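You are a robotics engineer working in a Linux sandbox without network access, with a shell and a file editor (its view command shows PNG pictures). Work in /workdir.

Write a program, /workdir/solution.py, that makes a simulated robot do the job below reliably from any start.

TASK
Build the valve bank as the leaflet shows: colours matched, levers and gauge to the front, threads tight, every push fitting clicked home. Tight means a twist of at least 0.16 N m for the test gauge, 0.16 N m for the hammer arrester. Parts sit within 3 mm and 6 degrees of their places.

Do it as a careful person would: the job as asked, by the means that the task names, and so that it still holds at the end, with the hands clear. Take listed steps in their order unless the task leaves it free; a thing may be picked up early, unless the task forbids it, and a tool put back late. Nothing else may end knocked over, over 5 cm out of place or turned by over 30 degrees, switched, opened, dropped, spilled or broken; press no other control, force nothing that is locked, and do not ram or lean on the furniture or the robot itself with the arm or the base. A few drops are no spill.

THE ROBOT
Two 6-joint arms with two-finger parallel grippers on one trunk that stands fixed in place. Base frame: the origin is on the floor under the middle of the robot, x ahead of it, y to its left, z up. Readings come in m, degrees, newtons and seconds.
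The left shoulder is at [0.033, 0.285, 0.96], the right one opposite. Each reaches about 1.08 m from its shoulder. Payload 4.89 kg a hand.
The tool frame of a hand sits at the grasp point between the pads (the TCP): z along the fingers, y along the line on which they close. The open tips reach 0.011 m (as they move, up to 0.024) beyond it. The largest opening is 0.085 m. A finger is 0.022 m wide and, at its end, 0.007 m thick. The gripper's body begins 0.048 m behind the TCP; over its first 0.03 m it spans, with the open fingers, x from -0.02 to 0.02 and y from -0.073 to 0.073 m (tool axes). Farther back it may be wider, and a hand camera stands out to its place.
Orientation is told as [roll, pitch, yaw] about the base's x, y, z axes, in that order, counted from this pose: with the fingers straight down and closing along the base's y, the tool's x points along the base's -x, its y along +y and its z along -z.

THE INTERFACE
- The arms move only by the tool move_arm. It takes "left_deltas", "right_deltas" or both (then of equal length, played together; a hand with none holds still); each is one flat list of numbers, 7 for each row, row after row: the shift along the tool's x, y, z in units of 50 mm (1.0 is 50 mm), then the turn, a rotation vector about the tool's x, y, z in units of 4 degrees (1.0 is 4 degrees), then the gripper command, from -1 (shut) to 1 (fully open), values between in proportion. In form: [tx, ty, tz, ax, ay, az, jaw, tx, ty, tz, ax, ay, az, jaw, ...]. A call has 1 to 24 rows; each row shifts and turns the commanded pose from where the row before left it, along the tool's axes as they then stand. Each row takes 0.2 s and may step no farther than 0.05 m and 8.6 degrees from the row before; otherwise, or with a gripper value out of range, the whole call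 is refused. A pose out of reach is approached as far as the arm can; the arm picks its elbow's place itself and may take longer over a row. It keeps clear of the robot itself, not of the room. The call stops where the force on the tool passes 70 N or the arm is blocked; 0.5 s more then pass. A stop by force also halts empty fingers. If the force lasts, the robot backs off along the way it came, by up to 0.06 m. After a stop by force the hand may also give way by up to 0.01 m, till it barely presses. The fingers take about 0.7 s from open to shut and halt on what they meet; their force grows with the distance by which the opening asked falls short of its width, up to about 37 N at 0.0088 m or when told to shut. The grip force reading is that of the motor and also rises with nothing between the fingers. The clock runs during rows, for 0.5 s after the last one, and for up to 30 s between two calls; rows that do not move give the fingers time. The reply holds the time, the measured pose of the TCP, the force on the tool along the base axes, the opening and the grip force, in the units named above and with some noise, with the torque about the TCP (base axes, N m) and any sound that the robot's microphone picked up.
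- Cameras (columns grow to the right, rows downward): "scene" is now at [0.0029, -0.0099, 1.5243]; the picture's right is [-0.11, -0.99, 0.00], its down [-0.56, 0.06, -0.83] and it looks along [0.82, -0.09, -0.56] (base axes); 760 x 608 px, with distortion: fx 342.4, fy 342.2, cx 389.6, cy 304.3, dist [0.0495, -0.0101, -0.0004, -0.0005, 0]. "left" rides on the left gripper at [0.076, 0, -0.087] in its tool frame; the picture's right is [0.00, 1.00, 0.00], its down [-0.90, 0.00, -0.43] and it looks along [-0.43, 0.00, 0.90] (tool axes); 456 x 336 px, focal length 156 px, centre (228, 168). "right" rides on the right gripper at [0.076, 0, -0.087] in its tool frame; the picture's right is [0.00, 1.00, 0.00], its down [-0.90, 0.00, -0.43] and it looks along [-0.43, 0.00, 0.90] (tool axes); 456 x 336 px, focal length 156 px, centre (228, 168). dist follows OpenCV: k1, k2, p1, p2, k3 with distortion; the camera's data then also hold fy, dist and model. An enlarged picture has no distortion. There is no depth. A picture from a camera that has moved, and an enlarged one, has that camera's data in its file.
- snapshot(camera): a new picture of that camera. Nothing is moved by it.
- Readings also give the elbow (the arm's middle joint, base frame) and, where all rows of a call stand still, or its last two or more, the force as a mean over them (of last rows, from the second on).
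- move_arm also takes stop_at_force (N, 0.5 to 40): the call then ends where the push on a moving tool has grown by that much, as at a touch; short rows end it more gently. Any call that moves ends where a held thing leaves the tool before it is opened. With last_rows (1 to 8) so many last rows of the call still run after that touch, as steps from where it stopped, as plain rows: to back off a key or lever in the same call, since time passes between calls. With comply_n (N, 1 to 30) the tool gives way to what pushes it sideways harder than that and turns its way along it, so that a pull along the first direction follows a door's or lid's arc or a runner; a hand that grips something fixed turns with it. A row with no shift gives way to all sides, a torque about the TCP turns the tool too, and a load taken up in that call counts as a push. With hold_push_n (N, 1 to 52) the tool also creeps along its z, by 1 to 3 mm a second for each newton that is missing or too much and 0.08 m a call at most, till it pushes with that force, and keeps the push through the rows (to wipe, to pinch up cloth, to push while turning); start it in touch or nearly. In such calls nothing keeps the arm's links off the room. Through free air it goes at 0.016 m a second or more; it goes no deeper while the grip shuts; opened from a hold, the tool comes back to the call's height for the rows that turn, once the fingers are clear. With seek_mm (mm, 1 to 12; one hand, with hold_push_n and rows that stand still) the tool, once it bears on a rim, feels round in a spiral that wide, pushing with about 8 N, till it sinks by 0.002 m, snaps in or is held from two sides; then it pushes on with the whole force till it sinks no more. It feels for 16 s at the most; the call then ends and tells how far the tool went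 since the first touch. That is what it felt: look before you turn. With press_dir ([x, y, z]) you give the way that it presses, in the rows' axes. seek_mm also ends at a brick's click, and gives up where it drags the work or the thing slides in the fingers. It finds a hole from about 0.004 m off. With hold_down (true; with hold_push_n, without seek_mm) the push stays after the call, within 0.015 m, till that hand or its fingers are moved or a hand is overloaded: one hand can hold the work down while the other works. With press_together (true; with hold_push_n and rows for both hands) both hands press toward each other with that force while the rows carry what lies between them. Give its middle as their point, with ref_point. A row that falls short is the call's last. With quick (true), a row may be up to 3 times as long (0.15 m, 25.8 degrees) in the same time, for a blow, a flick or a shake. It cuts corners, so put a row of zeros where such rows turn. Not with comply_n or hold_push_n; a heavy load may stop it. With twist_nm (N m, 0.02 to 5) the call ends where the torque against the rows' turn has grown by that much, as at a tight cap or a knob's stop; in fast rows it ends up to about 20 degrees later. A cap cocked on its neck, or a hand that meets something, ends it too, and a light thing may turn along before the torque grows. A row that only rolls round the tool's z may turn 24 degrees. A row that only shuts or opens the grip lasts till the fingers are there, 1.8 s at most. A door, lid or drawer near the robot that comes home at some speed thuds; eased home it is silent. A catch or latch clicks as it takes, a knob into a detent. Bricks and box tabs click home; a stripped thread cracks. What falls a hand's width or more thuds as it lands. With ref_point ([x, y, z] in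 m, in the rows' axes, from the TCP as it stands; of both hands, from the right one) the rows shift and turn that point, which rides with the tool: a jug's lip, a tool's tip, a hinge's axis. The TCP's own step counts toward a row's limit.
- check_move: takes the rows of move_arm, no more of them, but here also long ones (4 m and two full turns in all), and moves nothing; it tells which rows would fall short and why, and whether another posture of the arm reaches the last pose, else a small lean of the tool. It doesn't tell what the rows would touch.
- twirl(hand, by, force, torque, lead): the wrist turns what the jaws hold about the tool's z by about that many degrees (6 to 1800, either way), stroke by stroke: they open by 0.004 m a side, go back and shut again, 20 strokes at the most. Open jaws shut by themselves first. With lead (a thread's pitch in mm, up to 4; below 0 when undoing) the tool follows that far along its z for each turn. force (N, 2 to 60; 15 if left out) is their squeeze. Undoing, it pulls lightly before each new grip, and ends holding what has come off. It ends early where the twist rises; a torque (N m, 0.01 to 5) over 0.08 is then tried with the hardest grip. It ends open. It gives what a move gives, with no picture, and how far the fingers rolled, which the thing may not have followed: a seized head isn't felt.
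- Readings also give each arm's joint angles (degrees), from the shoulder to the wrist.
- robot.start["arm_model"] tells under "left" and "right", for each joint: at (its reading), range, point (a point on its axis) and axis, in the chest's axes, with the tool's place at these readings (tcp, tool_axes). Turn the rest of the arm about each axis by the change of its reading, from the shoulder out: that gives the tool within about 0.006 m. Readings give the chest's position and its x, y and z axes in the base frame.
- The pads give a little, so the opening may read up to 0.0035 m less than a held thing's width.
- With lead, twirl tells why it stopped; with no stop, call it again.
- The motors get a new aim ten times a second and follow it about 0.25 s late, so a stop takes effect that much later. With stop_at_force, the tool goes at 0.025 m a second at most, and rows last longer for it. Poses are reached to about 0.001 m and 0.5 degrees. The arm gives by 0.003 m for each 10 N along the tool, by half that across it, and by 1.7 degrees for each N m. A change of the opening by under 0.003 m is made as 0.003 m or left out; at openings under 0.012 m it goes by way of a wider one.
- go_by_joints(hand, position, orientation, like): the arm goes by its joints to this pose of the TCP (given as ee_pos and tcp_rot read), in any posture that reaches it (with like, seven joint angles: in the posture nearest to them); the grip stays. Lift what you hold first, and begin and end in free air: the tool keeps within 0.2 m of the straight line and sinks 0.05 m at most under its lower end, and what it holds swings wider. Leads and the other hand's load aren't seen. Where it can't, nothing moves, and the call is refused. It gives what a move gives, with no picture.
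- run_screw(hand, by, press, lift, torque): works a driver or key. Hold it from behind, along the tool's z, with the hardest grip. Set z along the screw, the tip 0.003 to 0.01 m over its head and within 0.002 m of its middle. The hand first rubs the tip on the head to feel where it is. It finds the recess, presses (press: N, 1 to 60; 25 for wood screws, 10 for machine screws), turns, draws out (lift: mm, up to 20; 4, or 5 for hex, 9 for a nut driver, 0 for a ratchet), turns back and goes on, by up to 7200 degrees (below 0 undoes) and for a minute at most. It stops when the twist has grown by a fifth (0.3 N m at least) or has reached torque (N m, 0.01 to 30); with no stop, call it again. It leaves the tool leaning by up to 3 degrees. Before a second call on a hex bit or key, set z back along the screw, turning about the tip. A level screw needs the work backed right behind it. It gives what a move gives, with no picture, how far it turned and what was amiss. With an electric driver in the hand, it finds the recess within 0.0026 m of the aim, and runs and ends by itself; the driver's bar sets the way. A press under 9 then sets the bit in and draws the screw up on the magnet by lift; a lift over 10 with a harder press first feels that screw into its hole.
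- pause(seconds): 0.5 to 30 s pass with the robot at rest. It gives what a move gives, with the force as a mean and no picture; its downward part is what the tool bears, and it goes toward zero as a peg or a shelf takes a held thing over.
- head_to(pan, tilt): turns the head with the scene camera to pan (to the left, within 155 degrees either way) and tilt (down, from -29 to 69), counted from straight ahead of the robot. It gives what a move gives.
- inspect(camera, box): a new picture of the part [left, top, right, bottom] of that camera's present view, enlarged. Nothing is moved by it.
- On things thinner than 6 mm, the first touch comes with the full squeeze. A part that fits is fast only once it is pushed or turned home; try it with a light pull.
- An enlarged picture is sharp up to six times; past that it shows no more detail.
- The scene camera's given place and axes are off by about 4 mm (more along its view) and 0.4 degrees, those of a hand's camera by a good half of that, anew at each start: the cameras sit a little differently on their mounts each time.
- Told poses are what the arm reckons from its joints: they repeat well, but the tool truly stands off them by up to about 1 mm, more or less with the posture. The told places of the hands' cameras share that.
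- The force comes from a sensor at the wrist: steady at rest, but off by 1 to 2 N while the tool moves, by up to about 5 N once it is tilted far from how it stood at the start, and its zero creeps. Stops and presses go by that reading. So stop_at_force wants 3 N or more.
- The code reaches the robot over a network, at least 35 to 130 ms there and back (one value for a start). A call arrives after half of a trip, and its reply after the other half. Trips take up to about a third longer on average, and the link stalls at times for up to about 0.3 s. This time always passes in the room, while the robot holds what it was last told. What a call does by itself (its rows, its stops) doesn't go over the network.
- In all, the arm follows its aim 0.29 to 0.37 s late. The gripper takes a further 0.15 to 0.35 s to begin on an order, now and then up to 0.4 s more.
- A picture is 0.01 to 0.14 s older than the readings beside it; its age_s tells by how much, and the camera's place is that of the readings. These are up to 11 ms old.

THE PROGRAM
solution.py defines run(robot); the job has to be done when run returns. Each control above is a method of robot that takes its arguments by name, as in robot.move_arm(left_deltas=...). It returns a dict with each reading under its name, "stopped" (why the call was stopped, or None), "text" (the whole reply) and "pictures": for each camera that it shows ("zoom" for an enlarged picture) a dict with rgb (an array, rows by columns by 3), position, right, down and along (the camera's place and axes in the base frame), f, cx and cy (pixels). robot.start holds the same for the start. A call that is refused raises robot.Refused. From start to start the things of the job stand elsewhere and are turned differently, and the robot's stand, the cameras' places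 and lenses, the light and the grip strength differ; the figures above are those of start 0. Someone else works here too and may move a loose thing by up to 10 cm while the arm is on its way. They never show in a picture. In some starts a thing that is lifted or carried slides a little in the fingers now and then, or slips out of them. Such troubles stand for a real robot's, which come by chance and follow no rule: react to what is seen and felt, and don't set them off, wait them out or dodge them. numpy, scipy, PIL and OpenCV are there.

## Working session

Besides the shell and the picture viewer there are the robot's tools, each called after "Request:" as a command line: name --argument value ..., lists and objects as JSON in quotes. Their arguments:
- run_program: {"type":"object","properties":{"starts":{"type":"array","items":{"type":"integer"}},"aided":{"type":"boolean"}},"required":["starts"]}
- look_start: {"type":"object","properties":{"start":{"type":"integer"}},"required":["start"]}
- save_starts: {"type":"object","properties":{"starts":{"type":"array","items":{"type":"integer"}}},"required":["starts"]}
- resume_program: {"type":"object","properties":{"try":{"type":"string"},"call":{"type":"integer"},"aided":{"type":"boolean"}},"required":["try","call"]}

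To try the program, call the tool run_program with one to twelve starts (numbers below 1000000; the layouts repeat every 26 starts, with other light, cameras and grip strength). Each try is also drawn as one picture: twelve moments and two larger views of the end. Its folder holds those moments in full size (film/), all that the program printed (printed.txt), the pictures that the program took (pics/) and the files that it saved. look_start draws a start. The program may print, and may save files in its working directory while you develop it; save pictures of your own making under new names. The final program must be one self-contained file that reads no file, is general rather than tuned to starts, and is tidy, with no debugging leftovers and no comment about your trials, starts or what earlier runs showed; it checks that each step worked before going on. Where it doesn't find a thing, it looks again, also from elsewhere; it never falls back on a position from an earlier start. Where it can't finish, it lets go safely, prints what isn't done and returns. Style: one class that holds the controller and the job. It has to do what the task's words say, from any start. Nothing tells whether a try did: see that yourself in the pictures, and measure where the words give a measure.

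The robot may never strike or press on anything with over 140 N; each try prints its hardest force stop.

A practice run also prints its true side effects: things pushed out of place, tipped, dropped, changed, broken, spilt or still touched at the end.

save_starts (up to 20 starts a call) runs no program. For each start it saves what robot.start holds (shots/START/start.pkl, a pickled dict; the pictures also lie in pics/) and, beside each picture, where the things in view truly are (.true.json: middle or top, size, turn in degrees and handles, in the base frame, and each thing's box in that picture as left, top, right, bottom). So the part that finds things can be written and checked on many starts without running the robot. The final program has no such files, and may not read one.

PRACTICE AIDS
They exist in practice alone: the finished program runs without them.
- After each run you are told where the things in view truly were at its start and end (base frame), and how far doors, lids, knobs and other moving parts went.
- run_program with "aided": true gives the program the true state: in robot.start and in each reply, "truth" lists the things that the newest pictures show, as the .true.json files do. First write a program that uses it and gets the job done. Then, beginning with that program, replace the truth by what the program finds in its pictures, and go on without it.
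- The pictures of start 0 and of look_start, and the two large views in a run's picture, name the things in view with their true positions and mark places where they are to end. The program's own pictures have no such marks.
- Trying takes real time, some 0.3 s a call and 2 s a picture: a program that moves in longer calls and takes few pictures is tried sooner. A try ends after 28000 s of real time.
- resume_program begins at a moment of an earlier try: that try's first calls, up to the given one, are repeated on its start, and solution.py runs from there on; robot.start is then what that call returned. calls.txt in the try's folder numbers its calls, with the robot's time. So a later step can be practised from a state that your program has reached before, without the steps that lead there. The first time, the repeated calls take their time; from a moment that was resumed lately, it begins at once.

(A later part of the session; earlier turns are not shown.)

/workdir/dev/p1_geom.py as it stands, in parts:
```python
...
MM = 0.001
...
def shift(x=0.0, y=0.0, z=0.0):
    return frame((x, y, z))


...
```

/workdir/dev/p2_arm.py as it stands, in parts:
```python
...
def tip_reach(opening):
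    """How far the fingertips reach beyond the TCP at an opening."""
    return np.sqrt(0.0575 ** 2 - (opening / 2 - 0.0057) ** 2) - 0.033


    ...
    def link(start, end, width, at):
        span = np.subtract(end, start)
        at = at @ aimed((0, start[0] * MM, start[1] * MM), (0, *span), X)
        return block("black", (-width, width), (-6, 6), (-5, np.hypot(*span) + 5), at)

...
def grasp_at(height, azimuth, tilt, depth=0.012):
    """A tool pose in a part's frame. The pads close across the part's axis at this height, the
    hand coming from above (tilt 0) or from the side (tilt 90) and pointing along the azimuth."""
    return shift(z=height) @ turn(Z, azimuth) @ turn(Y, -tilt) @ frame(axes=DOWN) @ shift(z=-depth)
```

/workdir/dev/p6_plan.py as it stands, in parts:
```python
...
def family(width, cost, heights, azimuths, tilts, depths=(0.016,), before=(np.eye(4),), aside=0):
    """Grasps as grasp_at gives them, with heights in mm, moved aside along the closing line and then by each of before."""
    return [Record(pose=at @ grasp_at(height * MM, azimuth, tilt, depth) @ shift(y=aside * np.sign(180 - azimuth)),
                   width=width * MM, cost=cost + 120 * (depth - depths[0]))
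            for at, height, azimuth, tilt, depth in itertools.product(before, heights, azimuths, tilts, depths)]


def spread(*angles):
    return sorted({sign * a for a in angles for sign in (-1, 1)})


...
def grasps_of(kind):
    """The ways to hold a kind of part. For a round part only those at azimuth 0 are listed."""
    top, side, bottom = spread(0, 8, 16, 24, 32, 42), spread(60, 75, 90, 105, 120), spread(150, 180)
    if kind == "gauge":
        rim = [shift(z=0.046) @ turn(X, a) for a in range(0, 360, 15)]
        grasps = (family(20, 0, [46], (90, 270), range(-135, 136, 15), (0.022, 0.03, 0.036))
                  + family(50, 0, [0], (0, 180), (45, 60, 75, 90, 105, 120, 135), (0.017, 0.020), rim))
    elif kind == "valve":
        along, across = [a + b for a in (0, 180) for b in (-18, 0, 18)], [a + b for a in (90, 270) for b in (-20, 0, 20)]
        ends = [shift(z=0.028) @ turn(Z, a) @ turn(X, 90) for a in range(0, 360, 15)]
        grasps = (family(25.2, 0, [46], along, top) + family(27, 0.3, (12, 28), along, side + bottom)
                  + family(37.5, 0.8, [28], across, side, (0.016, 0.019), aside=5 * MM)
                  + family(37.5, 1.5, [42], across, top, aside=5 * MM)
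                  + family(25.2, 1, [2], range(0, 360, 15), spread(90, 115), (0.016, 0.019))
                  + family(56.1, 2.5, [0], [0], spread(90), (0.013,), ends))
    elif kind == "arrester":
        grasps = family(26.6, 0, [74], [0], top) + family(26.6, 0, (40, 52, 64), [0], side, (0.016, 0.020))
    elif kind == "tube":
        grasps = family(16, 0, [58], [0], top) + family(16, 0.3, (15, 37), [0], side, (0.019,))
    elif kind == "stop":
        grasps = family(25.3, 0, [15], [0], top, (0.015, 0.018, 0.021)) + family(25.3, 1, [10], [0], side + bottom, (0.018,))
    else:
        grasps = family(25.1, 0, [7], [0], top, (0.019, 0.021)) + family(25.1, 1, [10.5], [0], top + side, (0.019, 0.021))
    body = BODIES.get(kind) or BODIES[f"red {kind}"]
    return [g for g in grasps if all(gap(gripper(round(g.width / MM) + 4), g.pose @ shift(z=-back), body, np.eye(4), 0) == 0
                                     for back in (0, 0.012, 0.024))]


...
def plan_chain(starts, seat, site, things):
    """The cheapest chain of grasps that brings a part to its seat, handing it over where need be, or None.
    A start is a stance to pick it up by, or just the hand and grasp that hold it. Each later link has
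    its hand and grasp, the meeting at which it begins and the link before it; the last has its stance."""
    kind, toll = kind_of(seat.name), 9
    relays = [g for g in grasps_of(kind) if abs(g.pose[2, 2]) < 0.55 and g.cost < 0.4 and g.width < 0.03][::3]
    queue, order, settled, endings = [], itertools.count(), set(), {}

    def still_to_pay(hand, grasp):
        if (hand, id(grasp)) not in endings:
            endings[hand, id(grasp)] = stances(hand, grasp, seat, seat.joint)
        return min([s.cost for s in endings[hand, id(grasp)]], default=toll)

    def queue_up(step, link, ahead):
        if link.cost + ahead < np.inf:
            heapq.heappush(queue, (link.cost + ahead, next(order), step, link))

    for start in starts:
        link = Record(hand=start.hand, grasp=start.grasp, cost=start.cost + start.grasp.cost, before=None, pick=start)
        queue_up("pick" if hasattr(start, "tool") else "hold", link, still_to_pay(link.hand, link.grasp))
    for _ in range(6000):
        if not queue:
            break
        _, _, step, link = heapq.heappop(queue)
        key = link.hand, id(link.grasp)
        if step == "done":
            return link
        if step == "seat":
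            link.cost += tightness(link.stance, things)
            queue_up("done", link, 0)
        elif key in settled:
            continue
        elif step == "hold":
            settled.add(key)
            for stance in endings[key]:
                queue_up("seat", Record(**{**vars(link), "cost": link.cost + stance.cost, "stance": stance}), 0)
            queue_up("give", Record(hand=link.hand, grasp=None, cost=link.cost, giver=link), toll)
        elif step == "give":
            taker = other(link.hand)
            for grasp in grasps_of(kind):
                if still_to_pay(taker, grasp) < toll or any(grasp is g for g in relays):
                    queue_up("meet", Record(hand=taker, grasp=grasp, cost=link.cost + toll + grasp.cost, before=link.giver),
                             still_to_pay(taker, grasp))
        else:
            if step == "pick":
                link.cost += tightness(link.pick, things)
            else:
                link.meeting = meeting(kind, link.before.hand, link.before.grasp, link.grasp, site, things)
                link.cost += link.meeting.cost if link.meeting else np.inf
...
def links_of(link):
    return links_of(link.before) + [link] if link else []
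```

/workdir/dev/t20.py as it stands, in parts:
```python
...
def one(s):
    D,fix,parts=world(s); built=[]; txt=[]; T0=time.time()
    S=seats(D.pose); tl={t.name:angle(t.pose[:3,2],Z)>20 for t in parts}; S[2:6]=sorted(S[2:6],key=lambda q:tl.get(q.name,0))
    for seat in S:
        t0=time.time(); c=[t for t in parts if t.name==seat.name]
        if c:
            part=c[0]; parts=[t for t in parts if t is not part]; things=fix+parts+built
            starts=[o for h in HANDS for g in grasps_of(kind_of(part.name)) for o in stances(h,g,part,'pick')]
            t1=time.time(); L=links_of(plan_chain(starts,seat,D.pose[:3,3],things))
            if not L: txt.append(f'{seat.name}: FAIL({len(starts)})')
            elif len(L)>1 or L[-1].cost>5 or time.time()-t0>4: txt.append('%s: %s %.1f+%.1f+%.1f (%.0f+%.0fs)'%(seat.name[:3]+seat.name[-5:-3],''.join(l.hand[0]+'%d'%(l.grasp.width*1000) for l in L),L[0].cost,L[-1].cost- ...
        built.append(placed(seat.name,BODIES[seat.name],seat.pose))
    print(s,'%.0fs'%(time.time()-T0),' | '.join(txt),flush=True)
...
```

```bash
cd /workdir/dev; python - <<'E'
s=open('p6_plan.py').read()
s=s.replace('''def spread(''','''def low_grasps(width, floor):
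    """Grasps from above on a low round part, with the lowest corner of the pads at a height (mm) near its axis."""
    grasps = []
    for tilt in spread(0, 8, 16, 24, 32, 40, 48, 56):
        slant = np.sin(np.radians(abs(tilt)))
        inset = min(11, 2.2 / max(slant, 0.01))
        pose = grasp_at((floor + inset * slant) * MM, 0, tilt, tip_reach(width * MM)) @ shift(x=np.sign(tilt) * (inset - 11) * MM)
        grasps.append(Record(pose=pose, width=width * MM, cost=0))
    return grasps


def spread(''')
s=s.replace('''family(25.3, 0, [15], [0], top, (0.015, 0.018, 0.021)) + family''','''low_grasps(25.3, 6) + family''')
s=s.replace('''family(25.1, 0, [7], [0], top, (0.019, 0.021)) + family(25.1, 1, [10.5], [0], top + side, (0.019, 0.021))''','''low_grasps(25.1, 2.5) + family(25.1, 1, [11], [0], side, (0.018,))''')
s=s.replace('''family(26.6, 0, [74], [0], top) + family(26.6, 0, (40, 52, 64), [0], side, (0.016, 0.020))''','''(family(26.6, 0, [74], [0], top) + family(26.6, 0, (42, 52, 62), [0], side, (0.016, 0.020))
                  + family(26.6, 0.5, (33, 72, 80), [0], side, (0.016, 0.020)))''')
s=s.replace('''            queue_up("give", Record(hand=link.hand, grasp=None, cost=link.cost, giver=link), toll)
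''','''            depth = len(links_of(link))
            if givers[depth] < (0, 24, 12, 0)[depth]:
                givers[depth] += 1
                queue_up("give", Record(hand=link.hand, grasp=None, cost=link.cost, giver=link), toll)
''').replace("queue, order, settled, endings = [], itertools.count(), set(), {}","queue, order, settled, endings, givers = [], itertools.count(), set(), {}, [0] * 4")
s=s.replace('''    for _ in range(6000):
        if not queue:
            break
''','''    while queue:
''')
s=s.replace("if still_to_pay(taker, grasp) < toll or any(grasp is g for g in relays):","if still_to_pay(taker, grasp) < toll or not link.giver.before and any(grasp is g for g in relays):")
open('p6_plan.py','w').write(s)
s=open('t20.py').read()
s=s.replace("elif len(L)>1 or L[-1].cost>5 or","elif len(L)>1+(part.name=='arrester')+(part.name in('gauge','arrester') or tl.get(part.name,0)) or L[-1].cost>9*len(L)-5 or")
open('t20.py','w').write(s)
E
timeout 400 python t20.py | sort -n | sed 's/ (0+[012]s)//g'
```

```text
0 15s arres: r26l26r26 0.9+20.0+0.0 (0+5s) | redva: l25r25 4.8+9.4+8.0
{'gauge': 490, 'valve': 652, 'arrester': 131, 'tube': 31, 'stop': 29, 'cover': 25} 0.9055745601654053
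1 12s gauga: r50l20 1.7+12.5+0.0 | arres: r26l26r26 1.2+19.3+0.0 (0+4s)
2 11s stos: r25l25 2.3+12.9+40.0
3 14s greva: l56r37 4.0+10.7+0.0
4 15s 
5 15s gauge: FAIL(80) | bluva: l37r25 3.9+9.3+8.0 | stop: FAIL(144)
6 13s 
7 18s gauge: FAIL(146) | arres: r26l26r26 1.1+19.2+0.0 (0+5s)
8 11s 
9 16s arres: r26l26r26 1.0+19.3+0.0 (0+5s) | greva: l56r37 3.4+10.7+0.0
10 15s 
11 15s arres: r26l26r26 1.8+18.4+0.0 (0+4s) | stos: l25r25 1.0+13.7+40.0 (0+3s)
12 14s 
13 13s gauge: FAIL(156)
14 16s arres: r26l26r26 1.0+19.3+0.0 (0+4s) | bluva: r56l37 3.3+11.0+8.0 (0+3s)
15 14s arres: r26l26r26 1.2+19.2+0.0 (0+4s) | cover: FAIL(17)
16 16s 
17 12s arres: r26l26r26 4.0+18.4+0.0
18 11s cover: FAIL(106)
19 15s arres: r26l26r26 0.9+19.3+0.0 (0+4s)
20 15s bluva: l56r37 3.4+11.0+0.0 (0+3s)
21 8s 
22 16s gauga: r20l20 1.9+11.2+0.0 | redva: l56r27l25 2.8+18.3+0.0 (0+5s)
23 11s 
24 10s arres: r26l26r26 0.6+19.3+0.0 (0+4s) | covco: r25 4.4+0.0+16.0 | covco: r25 4.0+0.0+0.0
25 9s stos: r25 5.1+0.0+8.0
```

```bash
cd /workdir/dev && wc -l p*.py xp.py e1.py lib.py t20.py && cat p1_geom.py p2_arm.py
```

```text
  179 p1_geom.py
  107 p2_arm.py
  147 p3_see.py
   64 p4_parts.py
  262 p5_find.py
  277 p6_plan.py
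   43 xp.py
   74 e1.py
   63 lib.py
   31 t20.py
 1247 total
import functools
import heapq
import itertools
from types import SimpleNamespace as Record

import cv2
import numpy as np
from scipy.spatial.transform import Rotation

MM = 0.001
X, Y, Z = np.eye(3)


# ---------------------------------------------------------------- frames

def unit(v):
    v = np.asarray(v, float)
    return v / np.maximum(np.linalg.norm(v, axis=-1, keepdims=True), 1e-12)


def dot(a, b):
    return (a * b).sum(-1)


def frame(origin=(0, 0, 0), axes=np.eye(3)):
    """A 4 x 4 pose from its origin and the matrix of its axes."""
    pose = np.eye(4)
    pose[:3, :3], pose[:3, 3] = axes, origin
    return pose


def shift(x=0.0, y=0.0, z=0.0):
    return frame((x, y, z))


def turn(axis, degrees):
    return frame(axes=Rotation.from_rotvec(unit(axis) * np.radians(degrees)).as_matrix())


def nudge(step):
    """The pose of a shift (m) and a rotation vector (radians)."""
    return frame(step[:3], cv2.Rodrigues(np.array(step[3:6], float))[0])


def inverse(pose):
    return frame(-pose[:3, :3].T @ pose[:3, 3], pose[:3, :3].T)


def carry(pose, points):
    return np.asarray(points, float) @ pose[:3, :3].T + pose[:3, 3]


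def aimed(origin, z, x):
    """The pose whose z axis is given and whose x axis is as near as can be to x."""
    z = unit(z)
    y = unit(np.cross(z, x))
    return frame(origin, np.column_stack([np.cross(y, z), y, z]))


def heading(degrees):
    return np.array([np.cos(np.radians(degrees)), np.sin(np.radians(degrees)), 0.0])


def angle(a, b):
    return np.degrees(np.arccos(np.clip(unit(a) @ unit(b), -1, 1)))


def rotation_between(a, b):
    """Rotation vector, in a's axes and in degrees, that turns pose a to pose b."""
    return Rotation.from_matrix(a[:3, :3].T @ b[:3, :3]).as_rotvec(degrees=True)


# ---------------------------------------------------------------- shapes made of convex solids

def solid(paint, z0, z1, r0, r1=None, sides=24, at=np.eye(4), rims=(True, True), stretch=(1, 1)):
    """A prism or frustum about z, given in mm, with its face planes and its edges."""
    turns = (np.arange(sides) + 0.5) * 2 * np.pi / sides
    ring = np.column_stack([np.cos(turns) * stretch[0], np.sin(turns) * stretch[1]])
    low = carry(at, np.column_stack([ring * r0, np.full(sides, z0)]) * MM)
    high = carry(at, np.column_stack([ring * (r0 if r1 is None else r1), np.full(sides, z1)]) * MM)
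    low_next, high_next = np.roll(low, -1, 0), np.roll(high, -1, 0)
    flanks = unit(np.cross(low_next - low, high - low))
    up = np.tile(at[:3, 2], (sides, 1))
    normals = np.vstack([flanks, -up[:1], up[:1]])
    corners = np.vstack([low, high])
    return Record(paint=paint, corners=corners, normals=normals, middle=corners.mean(0),
                  radius=np.linalg.norm(corners - corners.mean(0), axis=1).max(),
                  offsets=(normals * np.vstack([low, low[:1], high[:1]])).sum(1),
                  a=np.vstack([low, low, high]), b=np.vstack([high, low_next, high_next]),
                  face1=np.vstack([flanks] * 3), face2=np.vstack([np.roll(flanks, 1, 0), -up, up]),
                  sharp=np.repeat([sides <= 6, *rims], sides),
                  usable=np.repeat([True, *rims], sides))


def block(paint, xs, ys, zs, at=np.eye(4)):
    half = (xs[1] - xs[0]) / 2, (ys[1] - ys[0]) / 2
    return solid(paint, *zs, np.sqrt(2), sides=4, stretch=half,
                 at=at @ shift(np.mean(xs) * MM, np.mean(ys) * MM))


def lathe(paint, profile, at=np.eye(4)):
    """The solids of a turned part whose profile is a list of (height, radius)."""
    slopes = [np.degrees(np.arctan2(r1 - r0, z1 - z0)) for (z0, r0), (z1, r1) in zip(profile, profile[1:])]
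    rims = [True] + [abs(a - b) > 30 for a, b in zip(slopes, slopes[1:])] + [True]
    return [solid(paint, z0, z1, r0, r1, at=at, rims=rims[i:i + 2])
            for i, ((z0, r0), (z1, r1)) in enumerate(zip(profile, profile[1:]))]


def mouth(z, radius, up=True, at=np.eye(4)):
    """The opening of a bore, as a thin disc on an end face."""
    z0, z1 = (z - 0.1, z + 0.02) if up else (z - 0.02, z + 0.1)
    return solid("bore", z0, z1, radius, at=at, rims=(not up, up))


def shape(*solids):
    merged = {key: np.concatenate([getattr(s, key) for s in solids])
              for key in ("corners", "a", "b", "face1", "face2", "sharp", "usable")}
    lengths = np.linalg.norm(merged["b"] - merged["a"], axis=1)
    beads = [np.linspace(a, b, 2 + int(n / (7 * MM))) for a, b, n in zip(merged["a"], merged["b"], lengths)]
    beads = np.vstack(beads)
    beads = beads[np.unique(np.round(beads / (3 * MM)), axis=0, return_index=True)[1]]
    low, high = merged["corners"].min(0), merged["corners"].max(0)
    return Record(solids=solids, beads=beads, middle=(low + high) / 2, half=(high - low) / 2, **merged,
                  normals=np.vstack([s.normals for s in solids]), offsets=np.concatenate([s.offsets for s in solids]),
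                  first_planes=np.cumsum([0] + [len(s.offsets) for s in solids[:-1]]))


def placed(name, body, pose):
    return Record(name=name, body=body, pose=pose)


def middle_of(thing):
    return carry(thing.pose, thing.body.middle)


def hides(body, points, eye):
    """Which points a shape hides from an eye, all in the shape's frame."""
    hidden = np.zeros(len(points), bool)
    ways = unit(eye - points)
    for s in body.solids:
        near = np.flatnonzero(np.linalg.norm(np.cross(ways, s.middle - eye), axis=1) < s.radius)
        if len(near):
            room = s.offsets - 0.15 * MM - points[near] @ s.normals.T
            rate = (eye - points[near]) @ s.normals.T
            cut = room / np.where(np.abs(rate) < 1e-12, 1e-12, rate)
            hidden[near] |= np.where(rate < 0, cut, 0).max(1) < np.where(rate >= 0, cut, 1).min(1)
    return hidden


def outline(body, eye, spacing):
    """Points on the edges that show from an eye, and the edge of each."""
    front1 = (body.face1 * (eye - body.a)).sum(1) > 0
    front2 = (body.face2 * (eye - body.a)).sum(1) > 0
    edges = np.flatnonzero(body.usable & ((front1 != front2) | (body.sharp & front1)))
    counts = np.maximum(1, np.round(np.linalg.norm(body.b - body.a, axis=1)[edges] / spacing)).astype(int)
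    edge = np.repeat(edges, counts)
    along = (np.arange(len(edge)) - np.repeat(np.cumsum(counts) - counts, counts) + 0.5) / np.repeat(counts, counts)
    points = body.a[edge] + (body.b - body.a)[edge] * along[:, None]
    seen = ~hides(body, points, eye)
    return points[seen], edge[seen]


def clearance(body, points):
    """For each point its distance from the shape (a lower bound; negative inside)."""
    return np.maximum.reduceat(points @ body.normals.T - body.offsets, body.first_planes, axis=1).min(1)


def gap(first, first_pose, second, second_pose, enough=0.03):
    """About how far two placed shapes are apart, up to a distance that is enough."""
    least = enough
    relative = inverse(first_pose) @ second_pose
    apart = np.abs(carry(relative, second.middle) - first.middle) - first.half - np.abs(relative[:3, :3]) @ second.half
    if apart.max() > enough:
        return enough
    for body, points in ((first, carry(relative, second.beads)), (second, carry(inverse(relative), first.beads))):
        points = points[(np.abs(points - body.middle) < body.half + least).all(1)]
        if len(points):
            least = min(least, clearance(body, points).min())
    return least


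# ---------------------------------------------------------------- the arms

HANDS = ("left", "right")
SIDE = {"left": 1, "right": -1}
DOWN = np.diag([-1.0, 1.0, -1.0])
UPPER_ARM, FOREARM, SIDESTEP, WRIST_LINK, HAND_LENGTH = 0.425, 0.392, 0.134, 0.100, 0.242
FULL_OPENING = 0.085


def other(hand):
    return "right" if hand == "left" else "left"


def shoulder(hand):
    return np.array([0.06, 0.42 * SIDE[hand], 0.96])


def posture(hand, pose):
    """The elbow-up posture for a tool pose, or for each of many. Its slack is how far (degrees) it is from any limit."""
    side, x, z = SIDE[hand], pose[..., :3, 0], pose[..., :3, 2]
    knuckle = pose[..., :3, 3] - HAND_LENGTH * z
    dx, dy, _ = (knuckle - shoulder(hand)).T
    pan = (np.arctan2(dy, dx) + side * np.arcsin(np.minimum(1, SIDESTEP / np.hypot(dx, dy))))[..., None]
    ahead, across = np.cos(pan) * X + np.sin(pan) * Y, np.cos(pan) * Y - np.sin(pan) * X
    link = unit(dot(z, ahead)[..., None] * Z - z[..., 2:] * ahead)
    wrist = knuckle - WRIST_LINK * link + side * SIDESTEP * across
    out, up = dot(wrist - shoulder(hand), ahead), wrist[..., 2] - shoulder(hand)[2]
    bend = np.arccos(np.clip((out ** 2 + up ** 2 - UPPER_ARM ** 2 - FOREARM ** 2) / (2 * UPPER_ARM * FOREARM), -1, 1))
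    lean = np.arctan2(out, up) - np.arctan2(FOREARM * np.sin(bend), UPPER_ARM + FOREARM * np.cos(bend))
    elbow = shoulder(hand) + UPPER_ARM * (np.sin(lean)[..., None] * ahead + np.cos(lean)[..., None] * Z)
    roll = np.degrees(np.arctan2(-side * dot(link, pose[..., :3, 1]), -dot(link, x)))
    fold, bend = np.degrees(lean + bend + np.arctan2(link[..., 2], dot(link, ahead))), np.degrees(bend)
    slack = np.min([bend - 14, 150 - bend, 172 - abs(roll), fold + 20, 205 - fold,
                    70 - abs(np.degrees(np.arcsin(np.clip(dot(z, across), -1, 1))))], axis=0)
    return Record(slack=slack, roll=roll, link=link, elbow=elbow, wrist=wrist, knuckle=knuckle,
                  hub=knuckle - WRIST_LINK * link)


def rolled(hand, origin, z, roll):
    """The tool pose with this place and direction at which the last joint reads roll."""
    pose = aimed(origin, z, np.cross(z, [0.3, 0.9, 0.1]))
    return aimed(origin, z, -posture(hand, pose).link) @ turn(Z, -SIDE[hand] * roll)


def route(hand, start, goal, pace=0.04, swing=7.5):
    """Tool poses in a straight line to a goal, rolling the way that the last joint allows."""
    rolls = posture(hand, start).roll, posture(hand, goal).roll
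    count = max(1, np.linalg.norm(goal[:3, 3] - start[:3, 3]) / pace)
    while True:
        shares = np.linspace(0, 1, int(np.ceil(count)) + 1)
        poses = [rolled(hand, start[:3, 3] * (1 - s) + goal[:3, 3] * s, start[:3, 2] * (1 - s) + goal[:3, 2] * s,
                        rolls[0] * (1 - s) + rolls[1] * s) for s in shares]
        widest = max(np.linalg.norm(rotation_between(a, b)) for a, b in zip(poses, poses[1:]))
        if widest <= swing:
            return poses[1:]
        count = max(count + 1, count * widest / swing)


def line(start, goal, pace=0.04, swing=7.5):
    """Tool poses in a straight line to a goal that is turned only a little."""
    spin = rotation_between(start, goal)
    count = int(np.ceil(max(1, np.linalg.norm(goal[:3, 3] - start[:3, 3]) / pace, np.linalg.norm(spin) / swing)))
    return [frame(start[:3, 3] * (1 - s) + goal[:3, 3] * s, start[:3, :3]) @ nudge([0, 0, 0, *np.radians(spin) * s])
            for s in np.linspace(0, 1, count + 1)[1:]]


def tip_reach(opening):
    """How far the fingertips reach beyond the TCP at an opening."""
    return np.sqrt(0.0575 ** 2 - (opening / 2 - 0.0057) ** 2) - 0.033


@functools.lru_cache(maxsize=None)
def gripper(opening_mm):
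    """The shape of a hand, in its tool frame."""
    half, tip = opening_mm / 2, tip_reach(opening_mm * MM) / MM

    def link(start, end, width, at):
        span = np.subtract(end, start)
        at = at @ aimed((0, start[0] * MM, start[1] * MM), (0, *span), X)
        return block("black", (-width, width), (-6, 6), (-5, np.hypot(*span) + 5), at)

    solids = [block("black", (-20, 20), (-24, 24), (-70, -49)), block("black", (-22, 22), (-42, 42), (-96, -64)),
              solid("black", -200, -94, 39, sides=12), block("black", (-52, -26), (-17, 17), (-124, -84)),
              block("camera", (62, 100), (-17, 17), (-118, -80)), block("camera", (30, 64), (-6, 6), (-126, -104))]
    for at in (np.eye(4), turn(Z, 180)):
        joint, knuckle = (half + 7.5, tip - 44.5), (half + 25.5, tip - 51)
        crank = (55 + opening_mm / 12, -63.5 - opening_mm * 0.28)
        solids += [block("pad", (-11, 11), (half, half + 7), (tip - 37.5, tip), at),
                   block("black", (-8, 8), (half + 7, half + 12.5), (tip - 42, tip - 5), at),
                   link((13.2, -77.5), joint, 19, at), link(joint, knuckle, 14, at), link(crank, knuckle, 14, at)]
    return shape(*solids)


def arm_spheres(hand, pose):
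    """Middles and radii of spheres that cover the forearm and the wrist."""
    arm = posture(hand, pose)
    chain = [arm.elbow, arm.wrist, arm.hub, arm.knuckle, pose[:3, 3] - 0.16 * pose[:3, 2]]
    middles = [a + (b - a) * s for a, b, n in zip(chain, chain[1:], (6, 2, 2, 2)) for s in np.arange(n) / n]
    return np.array(middles + chain[-1:]), np.array([0.06] * 10 + [0.05, 0.045, 0.04])


def grasp_at(height, azimuth, tilt, depth=0.012):
    """A tool pose in a part's frame. The pads close across the part's axis at this height, the
    hand coming from above (tilt 0) or from the side (tilt 90) and pointing along the azimuth."""
    return shift(z=height) @ turn(Z, azimuth) @ turn(Y, -tilt) @ frame(axes=DOWN) @ shift(z=-depth)
```

```bash
cd /workdir/dev && cat p3_see.py p4_parts.py
```

```text
# ---------------------------------------------------------------- pictures and edges

def joined(pictures):
    """One picture out of enlargements that were taken from the same place."""
    f = pictures[0]["f"]
    scales = [f / p["f"] for p in pictures]
    corners = np.array([[-p["cx"] * s, -p["cy"] * s] for p, s in zip(pictures, scales)])
    low = corners.min(0)
    size = (corners.max(0) - low + pictures[0]["rgb"].shape[1::-1]).astype(int)
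    rgb = np.full((size[1], size[0], 3), np.median(pictures[0]["rgb"], axis=(0, 1)), np.uint8)
    for p, s, corner in zip(pictures, scales, corners):
        warp = np.column_stack([s * np.eye(2), corner - low + (s - 1) / 2])
        cv2.warpAffine(p["rgb"], warp, tuple(size), rgb, cv2.INTER_LINEAR, cv2.BORDER_TRANSPARENT)
    return {**pictures[0], "rgb": rgb, "cx": -low[0], "cy": -low[1]}


def make_view(picture, camera):
    """A picture made ready for measuring. The camera holds its mount's correction and the table's grey."""
    axes = Rotation.from_matrix(np.column_stack([picture[k] for k in ("right", "down", "along")])).as_matrix()
    tone = np.log(cv2.GaussianBlur(picture["rgb"].astype(np.float32), (0, 0), 0.8) + 10)
    if camera.grey is None:
        camera.grey = np.median(tone, axis=(0, 1))
    return Record(camera=camera, told=frame(picture["position"], axes), f=picture["f"], tone=tone,
                  centre=np.array([picture["cx"], picture["cy"]]) - 0.5, size=np.array(tone.shape[1::-1]),
                  blind=np.zeros(tone.shape[:2], np.uint8), paints={})


def eye_of(view):
    return view.told @ view.camera.mount


def project(view, points):
    local = carry(inverse(eye_of(view)), points)
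    return view.centre + view.f * local[..., :2] / np.maximum(local[..., 2:], 0.01)


def on_level(view, pixel, height):
    """Where the ray through a pixel meets a level plane."""
    eye = eye_of(view)
    ray = eye[:3, :3] @ [*((pixel - view.centre) / view.f), 1]
    return eye[:3, 3] + ray * (np.asarray(height)[..., None] - eye[2, 3]) / min(ray[2], -0.05)


def shade(mask, view, solids, pose, margin=1):
    """Fill in a mask where placed solids show."""
    eye = eye_of(view)
    for s in solids:
        corners = carry(pose, s.corners)
        corners = corners[(corners - eye[:3, 3]) @ eye[:3, 2] > 0.02]
        if len(corners) > 2:
            hull = cv2.convexHull(np.clip(project(view, corners), -8000, 8000).round().astype(np.int32))
            cv2.fillConvexPoly(mask, hull, 1)
            cv2.polylines(mask, [hull], True, 1, 2 * margin + 1)


def nearest_edges(view, spots, normals, reach):
    """For each spot the offset (pixels) along its normal to the likeliest edge, and that edge's contrast."""
    steps = np.arange(-np.ceil(reach) - 1, np.ceil(reach) + 1.01, 0.5)
    profile = 0
    for aside in (-1.5, 0, 1.5):
        grid = (spots + aside * normals[:, ::-1] * [-1, 1])[:, None] + steps[:, None] * normals[:, None]
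        profile = profile + cv2.remap(view.tone, grid.astype(np.float32), None, cv2.INTER_LINEAR,
                                      borderMode=cv2.BORDER_REPLICATE) / 3
    profile = np.exp(profile / 2)
    change = 2 * (profile[:, 2:] - profile[:, :-2]) / np.exp(view.camera.grey / 2)
    light = change.mean(2, keepdims=True)
    contrast = np.sqrt(light[..., 0] ** 2 + 2 * ((change - light) ** 2).sum(2))
    before, here, after = contrast[:, :-2], contrast[:, 1:-1], contrast[:, 2:]
    peaks, steps = np.where((here >= after) & (here > before), here, 0), steps[2:-2]
    best = np.arange(len(spots)), (np.sqrt(peaks) * np.exp(-(steps / reach) ** 2)).argmax(1)
    bend = np.minimum(before - 2 * here + after, -1e-9)[best]
    return steps[best[1]] + np.clip(0.25 * (before - after)[best] / bend, -0.5, 0.5), peaks[best]


def edge_terms(body, pose, view, reach, blockers=()):
    """How a placed shape's outline misses the edges of a view, looking as far as reach (m) from it."""
    eye = eye_of(view)
    spacing = max(1.5 * MM, body.half.max() / 50)
    points, edge = outline(body, carry(inverse(pose), eye[:3, 3]), spacing)
    points, tangents = carry(pose, points), unit(body.b - body.a)[edge] @ pose[:3, :3].T
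    depth, spots = (points - eye[:3, 3]) @ eye[:3, 2], project(view, points)
    seen = (depth > 0.03) & ((spots > 3) & (spots < view.size - 4)).all(1)
    seen[seen] = view.blind[tuple(spots[seen, ::-1].round().astype(int).T)] == 0
    for thing in blockers:
        inward = inverse(thing.pose)
        seen[seen] = ~hides(thing.body, carry(inward, points[seen]), carry(inward, eye[:3, 3]))
    if seen.sum() < 8:
        return None
    points, tangents, depth, spots = points[seen], tangents[seen], depth[seen], spots[seen]
    along = project(view, points + tangents * 1e-4) - spots
    normals = unit(along[:, ::-1] * [-1, 1])
    scale = view.f / depth
    pixels = max(1.6, reach * np.median(scale))
    miss, contrast = nearest_edges(view, spots, normals, pixels)
    length = np.minimum(np.linalg.norm(along, axis=1) / 1e-4 / scale, 1)
    slope = np.column_stack([normals, -((spots - view.centre) / view.f * normals).sum(1)]) * scale[:, None]
    support = np.clip((contrast - 0.012) / 0.04, 0, 1) * np.maximum(0, 1 - (miss / pixels) ** 2) ** 2
    return Record(points=points, slope=slope @ eye[:3, :3].T, miss=miss, support=support, length=length,
                  weight=support * length / 3, share=seen.mean())


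def moved(pose, step, pivot):
    return frame(pivot) @ nudge(step) @ frame(-pivot) @ pose


def fit(body, pose, views, play, reaches=(3, 2, 1.3, 0.8, 0.6), blockers=()):
    """Move a shape till its outline lies on the views' edges. Play is how far it may be expected to move:
    mm along and degrees about the base's axes. Gives the pose and the share of the outline that is confirmed."""
    stiffness = 1 / np.square(np.multiply(play, [MM] * 3 + [np.radians(1)] * 3))
    total, confirmed = np.zeros(6), 0.0
    for reach in reaches:
        pivot = carry(pose, body.middle)
        terms = [t for t in (edge_terms(body, pose, v, reach * MM, blockers) for v in views) if t]
        if not terms:
            return pose, 0.0
        rows = np.vstack([np.hstack([t.slope, np.cross(t.points - pivot, t.slope)]) for t in terms])
        weight, miss, length = (np.concatenate([getattr(t, k) for t in terms]) for k in ("weight", "miss", "length"))
        step = np.linalg.solve(rows.T * weight @ rows + np.diag(stiffness), rows.T @ (weight * miss) - stiffness * total)
        pose, total, confirmed = moved(pose, step, pivot), total + step, 3 * weight.sum() / length.sum()
    return pose, confirmed


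def calibrate(body, pose, views, reaches=(7, 5, 4, 3, 2, 1.5, 1, 0.8, 0.8)):
    """Fit a shape that stands on the table together with the mounts of the cameras that see it."""
    cameras = list({id(v.camera): v.camera for v in views}.values())
    plays = [[50, 50, 0.01, 0.002, 0.002, 5]] + [c.play for c in cameras]
    stiffness = 1 / np.square(np.multiply(plays, [MM] * 3 + [np.radians(1)] * 3)).ravel()
    for reach in reaches:
        total = np.concatenate([np.zeros(6)] + [[*c.mount[:3, 3], *np.radians(rotation_between(np.eye(4), c.mount))]
                                                for c in cameras])
        normal, pull, confirmed = np.diag(stiffness), -stiffness * total, []
        for view in views:
            t, eye = edge_terms(body, pose, view, reach * MM), eye_of(view)
            if t:
                rows, first = np.zeros((len(t.miss), len(total))), 6 + 6 * [c is view.camera for c in cameras].index(True)
                rows[:, :6] = np.hstack([t.slope, np.cross(t.points - pose[:3, 3], t.slope)])
                rows[:, first:first + 6] = -np.hstack([t.slope @ eye[:3, :3],
                                                       np.cross(t.points - eye[:3, 3], t.slope) @ eye[:3, :3]])
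                normal, pull = normal + rows.T * t.weight @ rows, pull + rows.T @ (t.weight * t.miss)
                confirmed.append(t.support.mean())
        steps = np.linalg.solve(normal, pull).reshape(-1, 6)
        pose = moved(pose, steps[0], pose[:3, 3])
        for camera, step in zip(cameras, steps[1:]):
            camera.mount = camera.mount @ nudge(step)
    return pose, confirmed


# ---------------------------------------------------------------- the things of the job
# A part's frame lies at its lower end as it is built in: z up along its axis, x to the back.

TABLE = 0.740
COLOURS = ("red", "blue", "green", "yellow")
STUBS = dict(zip(COLOURS, (90, 30, -30, -90)))
PORTS = {"gauge": 162, "arrester": -162}


def kind_of(name):
    return name.split()[-1]


def manifold_shape():
    along = shift(z=28 * MM) @ turn(X, -90)
    solids = [block("steel", (-54.6, 34.6), (-209.8, 209.8), (0, 3.6)),
              solid("copper", -181, 181, 13.4, at=along, rims=(False, False))]
    for colour, y in STUBS.items():
        at = shift(y=y * MM)
        solids += [solid("copper", 38, 50, 10.2, at=at, rims=(False, False)), mouth(72, 5.7, at=at),
                   solid("copper", 50, 72, 7.45, at=at, rims=(False, True)),
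                   block(colour, (-49.7, -28.3), (-25.7, 25.7), (3.6, 3.8), at)]
    for y in PORTS.values():
        side, at = np.sign(y), shift(y=y * MM)
        solids += [solid("brass", 36, 58, 11.05, at=at, rims=(False, True)), mouth(58, 7.45, at=at),
                   block("black", (-19.4, 19.4), (-7.4, 7.4), (3.6, 28.8), shift(y=side * 125 * MM)),
                   solid("brass", *sorted((side * 180.8, side * 199.6)), 15.3, sides=6, at=along @ turn(Z, 30))]
    return shape(*solids)


def valve_shape(colour):
    return shape(*lathe("grey", [(0, 12.6), (17.7, 12.6), (22, 13.6), (34.1, 13.6), (38.4, 12.6), (56.1, 12.6)]),
                 mouth(56.1, 9.5), mouth(0, 9.5, False),
                 solid("grey", 12, 17.7, 6, at=shift(z=28 * MM) @ turn(Y, -90), rims=(False, False)),
                 block(colour, (-23.7, -17.7), (-4.6, 4.6), (14.6, 49.5)))


def gauge_shape():
    at = shift(z=46 * MM) @ turn(Y, 90)
    return shape(solid("brass", 0, 11.8, 5.95), solid("brass", 11.8, 22, 9.85, sides=6, at=turn(Z, 30)),
                 solid("black", -9.9, 9.9, 25, sides=40, at=at),
                 solid("dial", -10, -9.5, 22, sides=40, at=at, rims=(True, False)))


def arrester_shape():
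    return shape(solid("brass", 0, 12.3, 5.95), solid("brass", 12.3, 21.9, 9.55, sides=12),
                 *lathe("copper", [(21.9, 7.7), (27.8, 13.3), (85.1, 13.3), (91.3, 10.7), (94, 4)]))


MANIFOLD = manifold_shape()
RACK = shape(block("wood", (-145, 145), (-90, 90), (0, 14)),
             *(solid("wood", 14, 28, 7, at=shift(x * MM, -50 * MM), rims=(False, True)) for x in (-105, -35, 35, 105)))
HOLDER = shape(block("wood", (-30, 30), (-85, 85), (0, 12)),
               *(solid("wood", 12, 24, 12, at=shift(y=y * MM), rims=(False, True)) for y in (-45, 45)))
LEAFLET = shape(block("paper", (0, 2), (-212, 212), (0, 302), turn(Y, 30)), block("foot", (2, 190), (-212, 212), (0, 1)))
WALL = shape(block("wall", (-1000, 700), (-900, -770), (0, 900)))
BODIES = {"gauge": gauge_shape(), "arrester": arrester_shape(),
          "cover": shape(solid("black", 0, 13.6, 12.55), mouth(13.6, 9.5), mouth(0, 9.5, False)),
          "stop": shape(*lathe("white", [(0, 12.65), (22.8, 12.65), (26.8, 9.05)]), mouth(0, 8.5, False)),
          **{f"{colour} valve": valve_shape(colour) for colour in COLOURS},
          **{f"{colour} tube": shape(solid(colour, 0, 74.6, 8), mouth(74.6, 5.8), mouth(0, 5.8, False))
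             for colour in COLOURS}}
```

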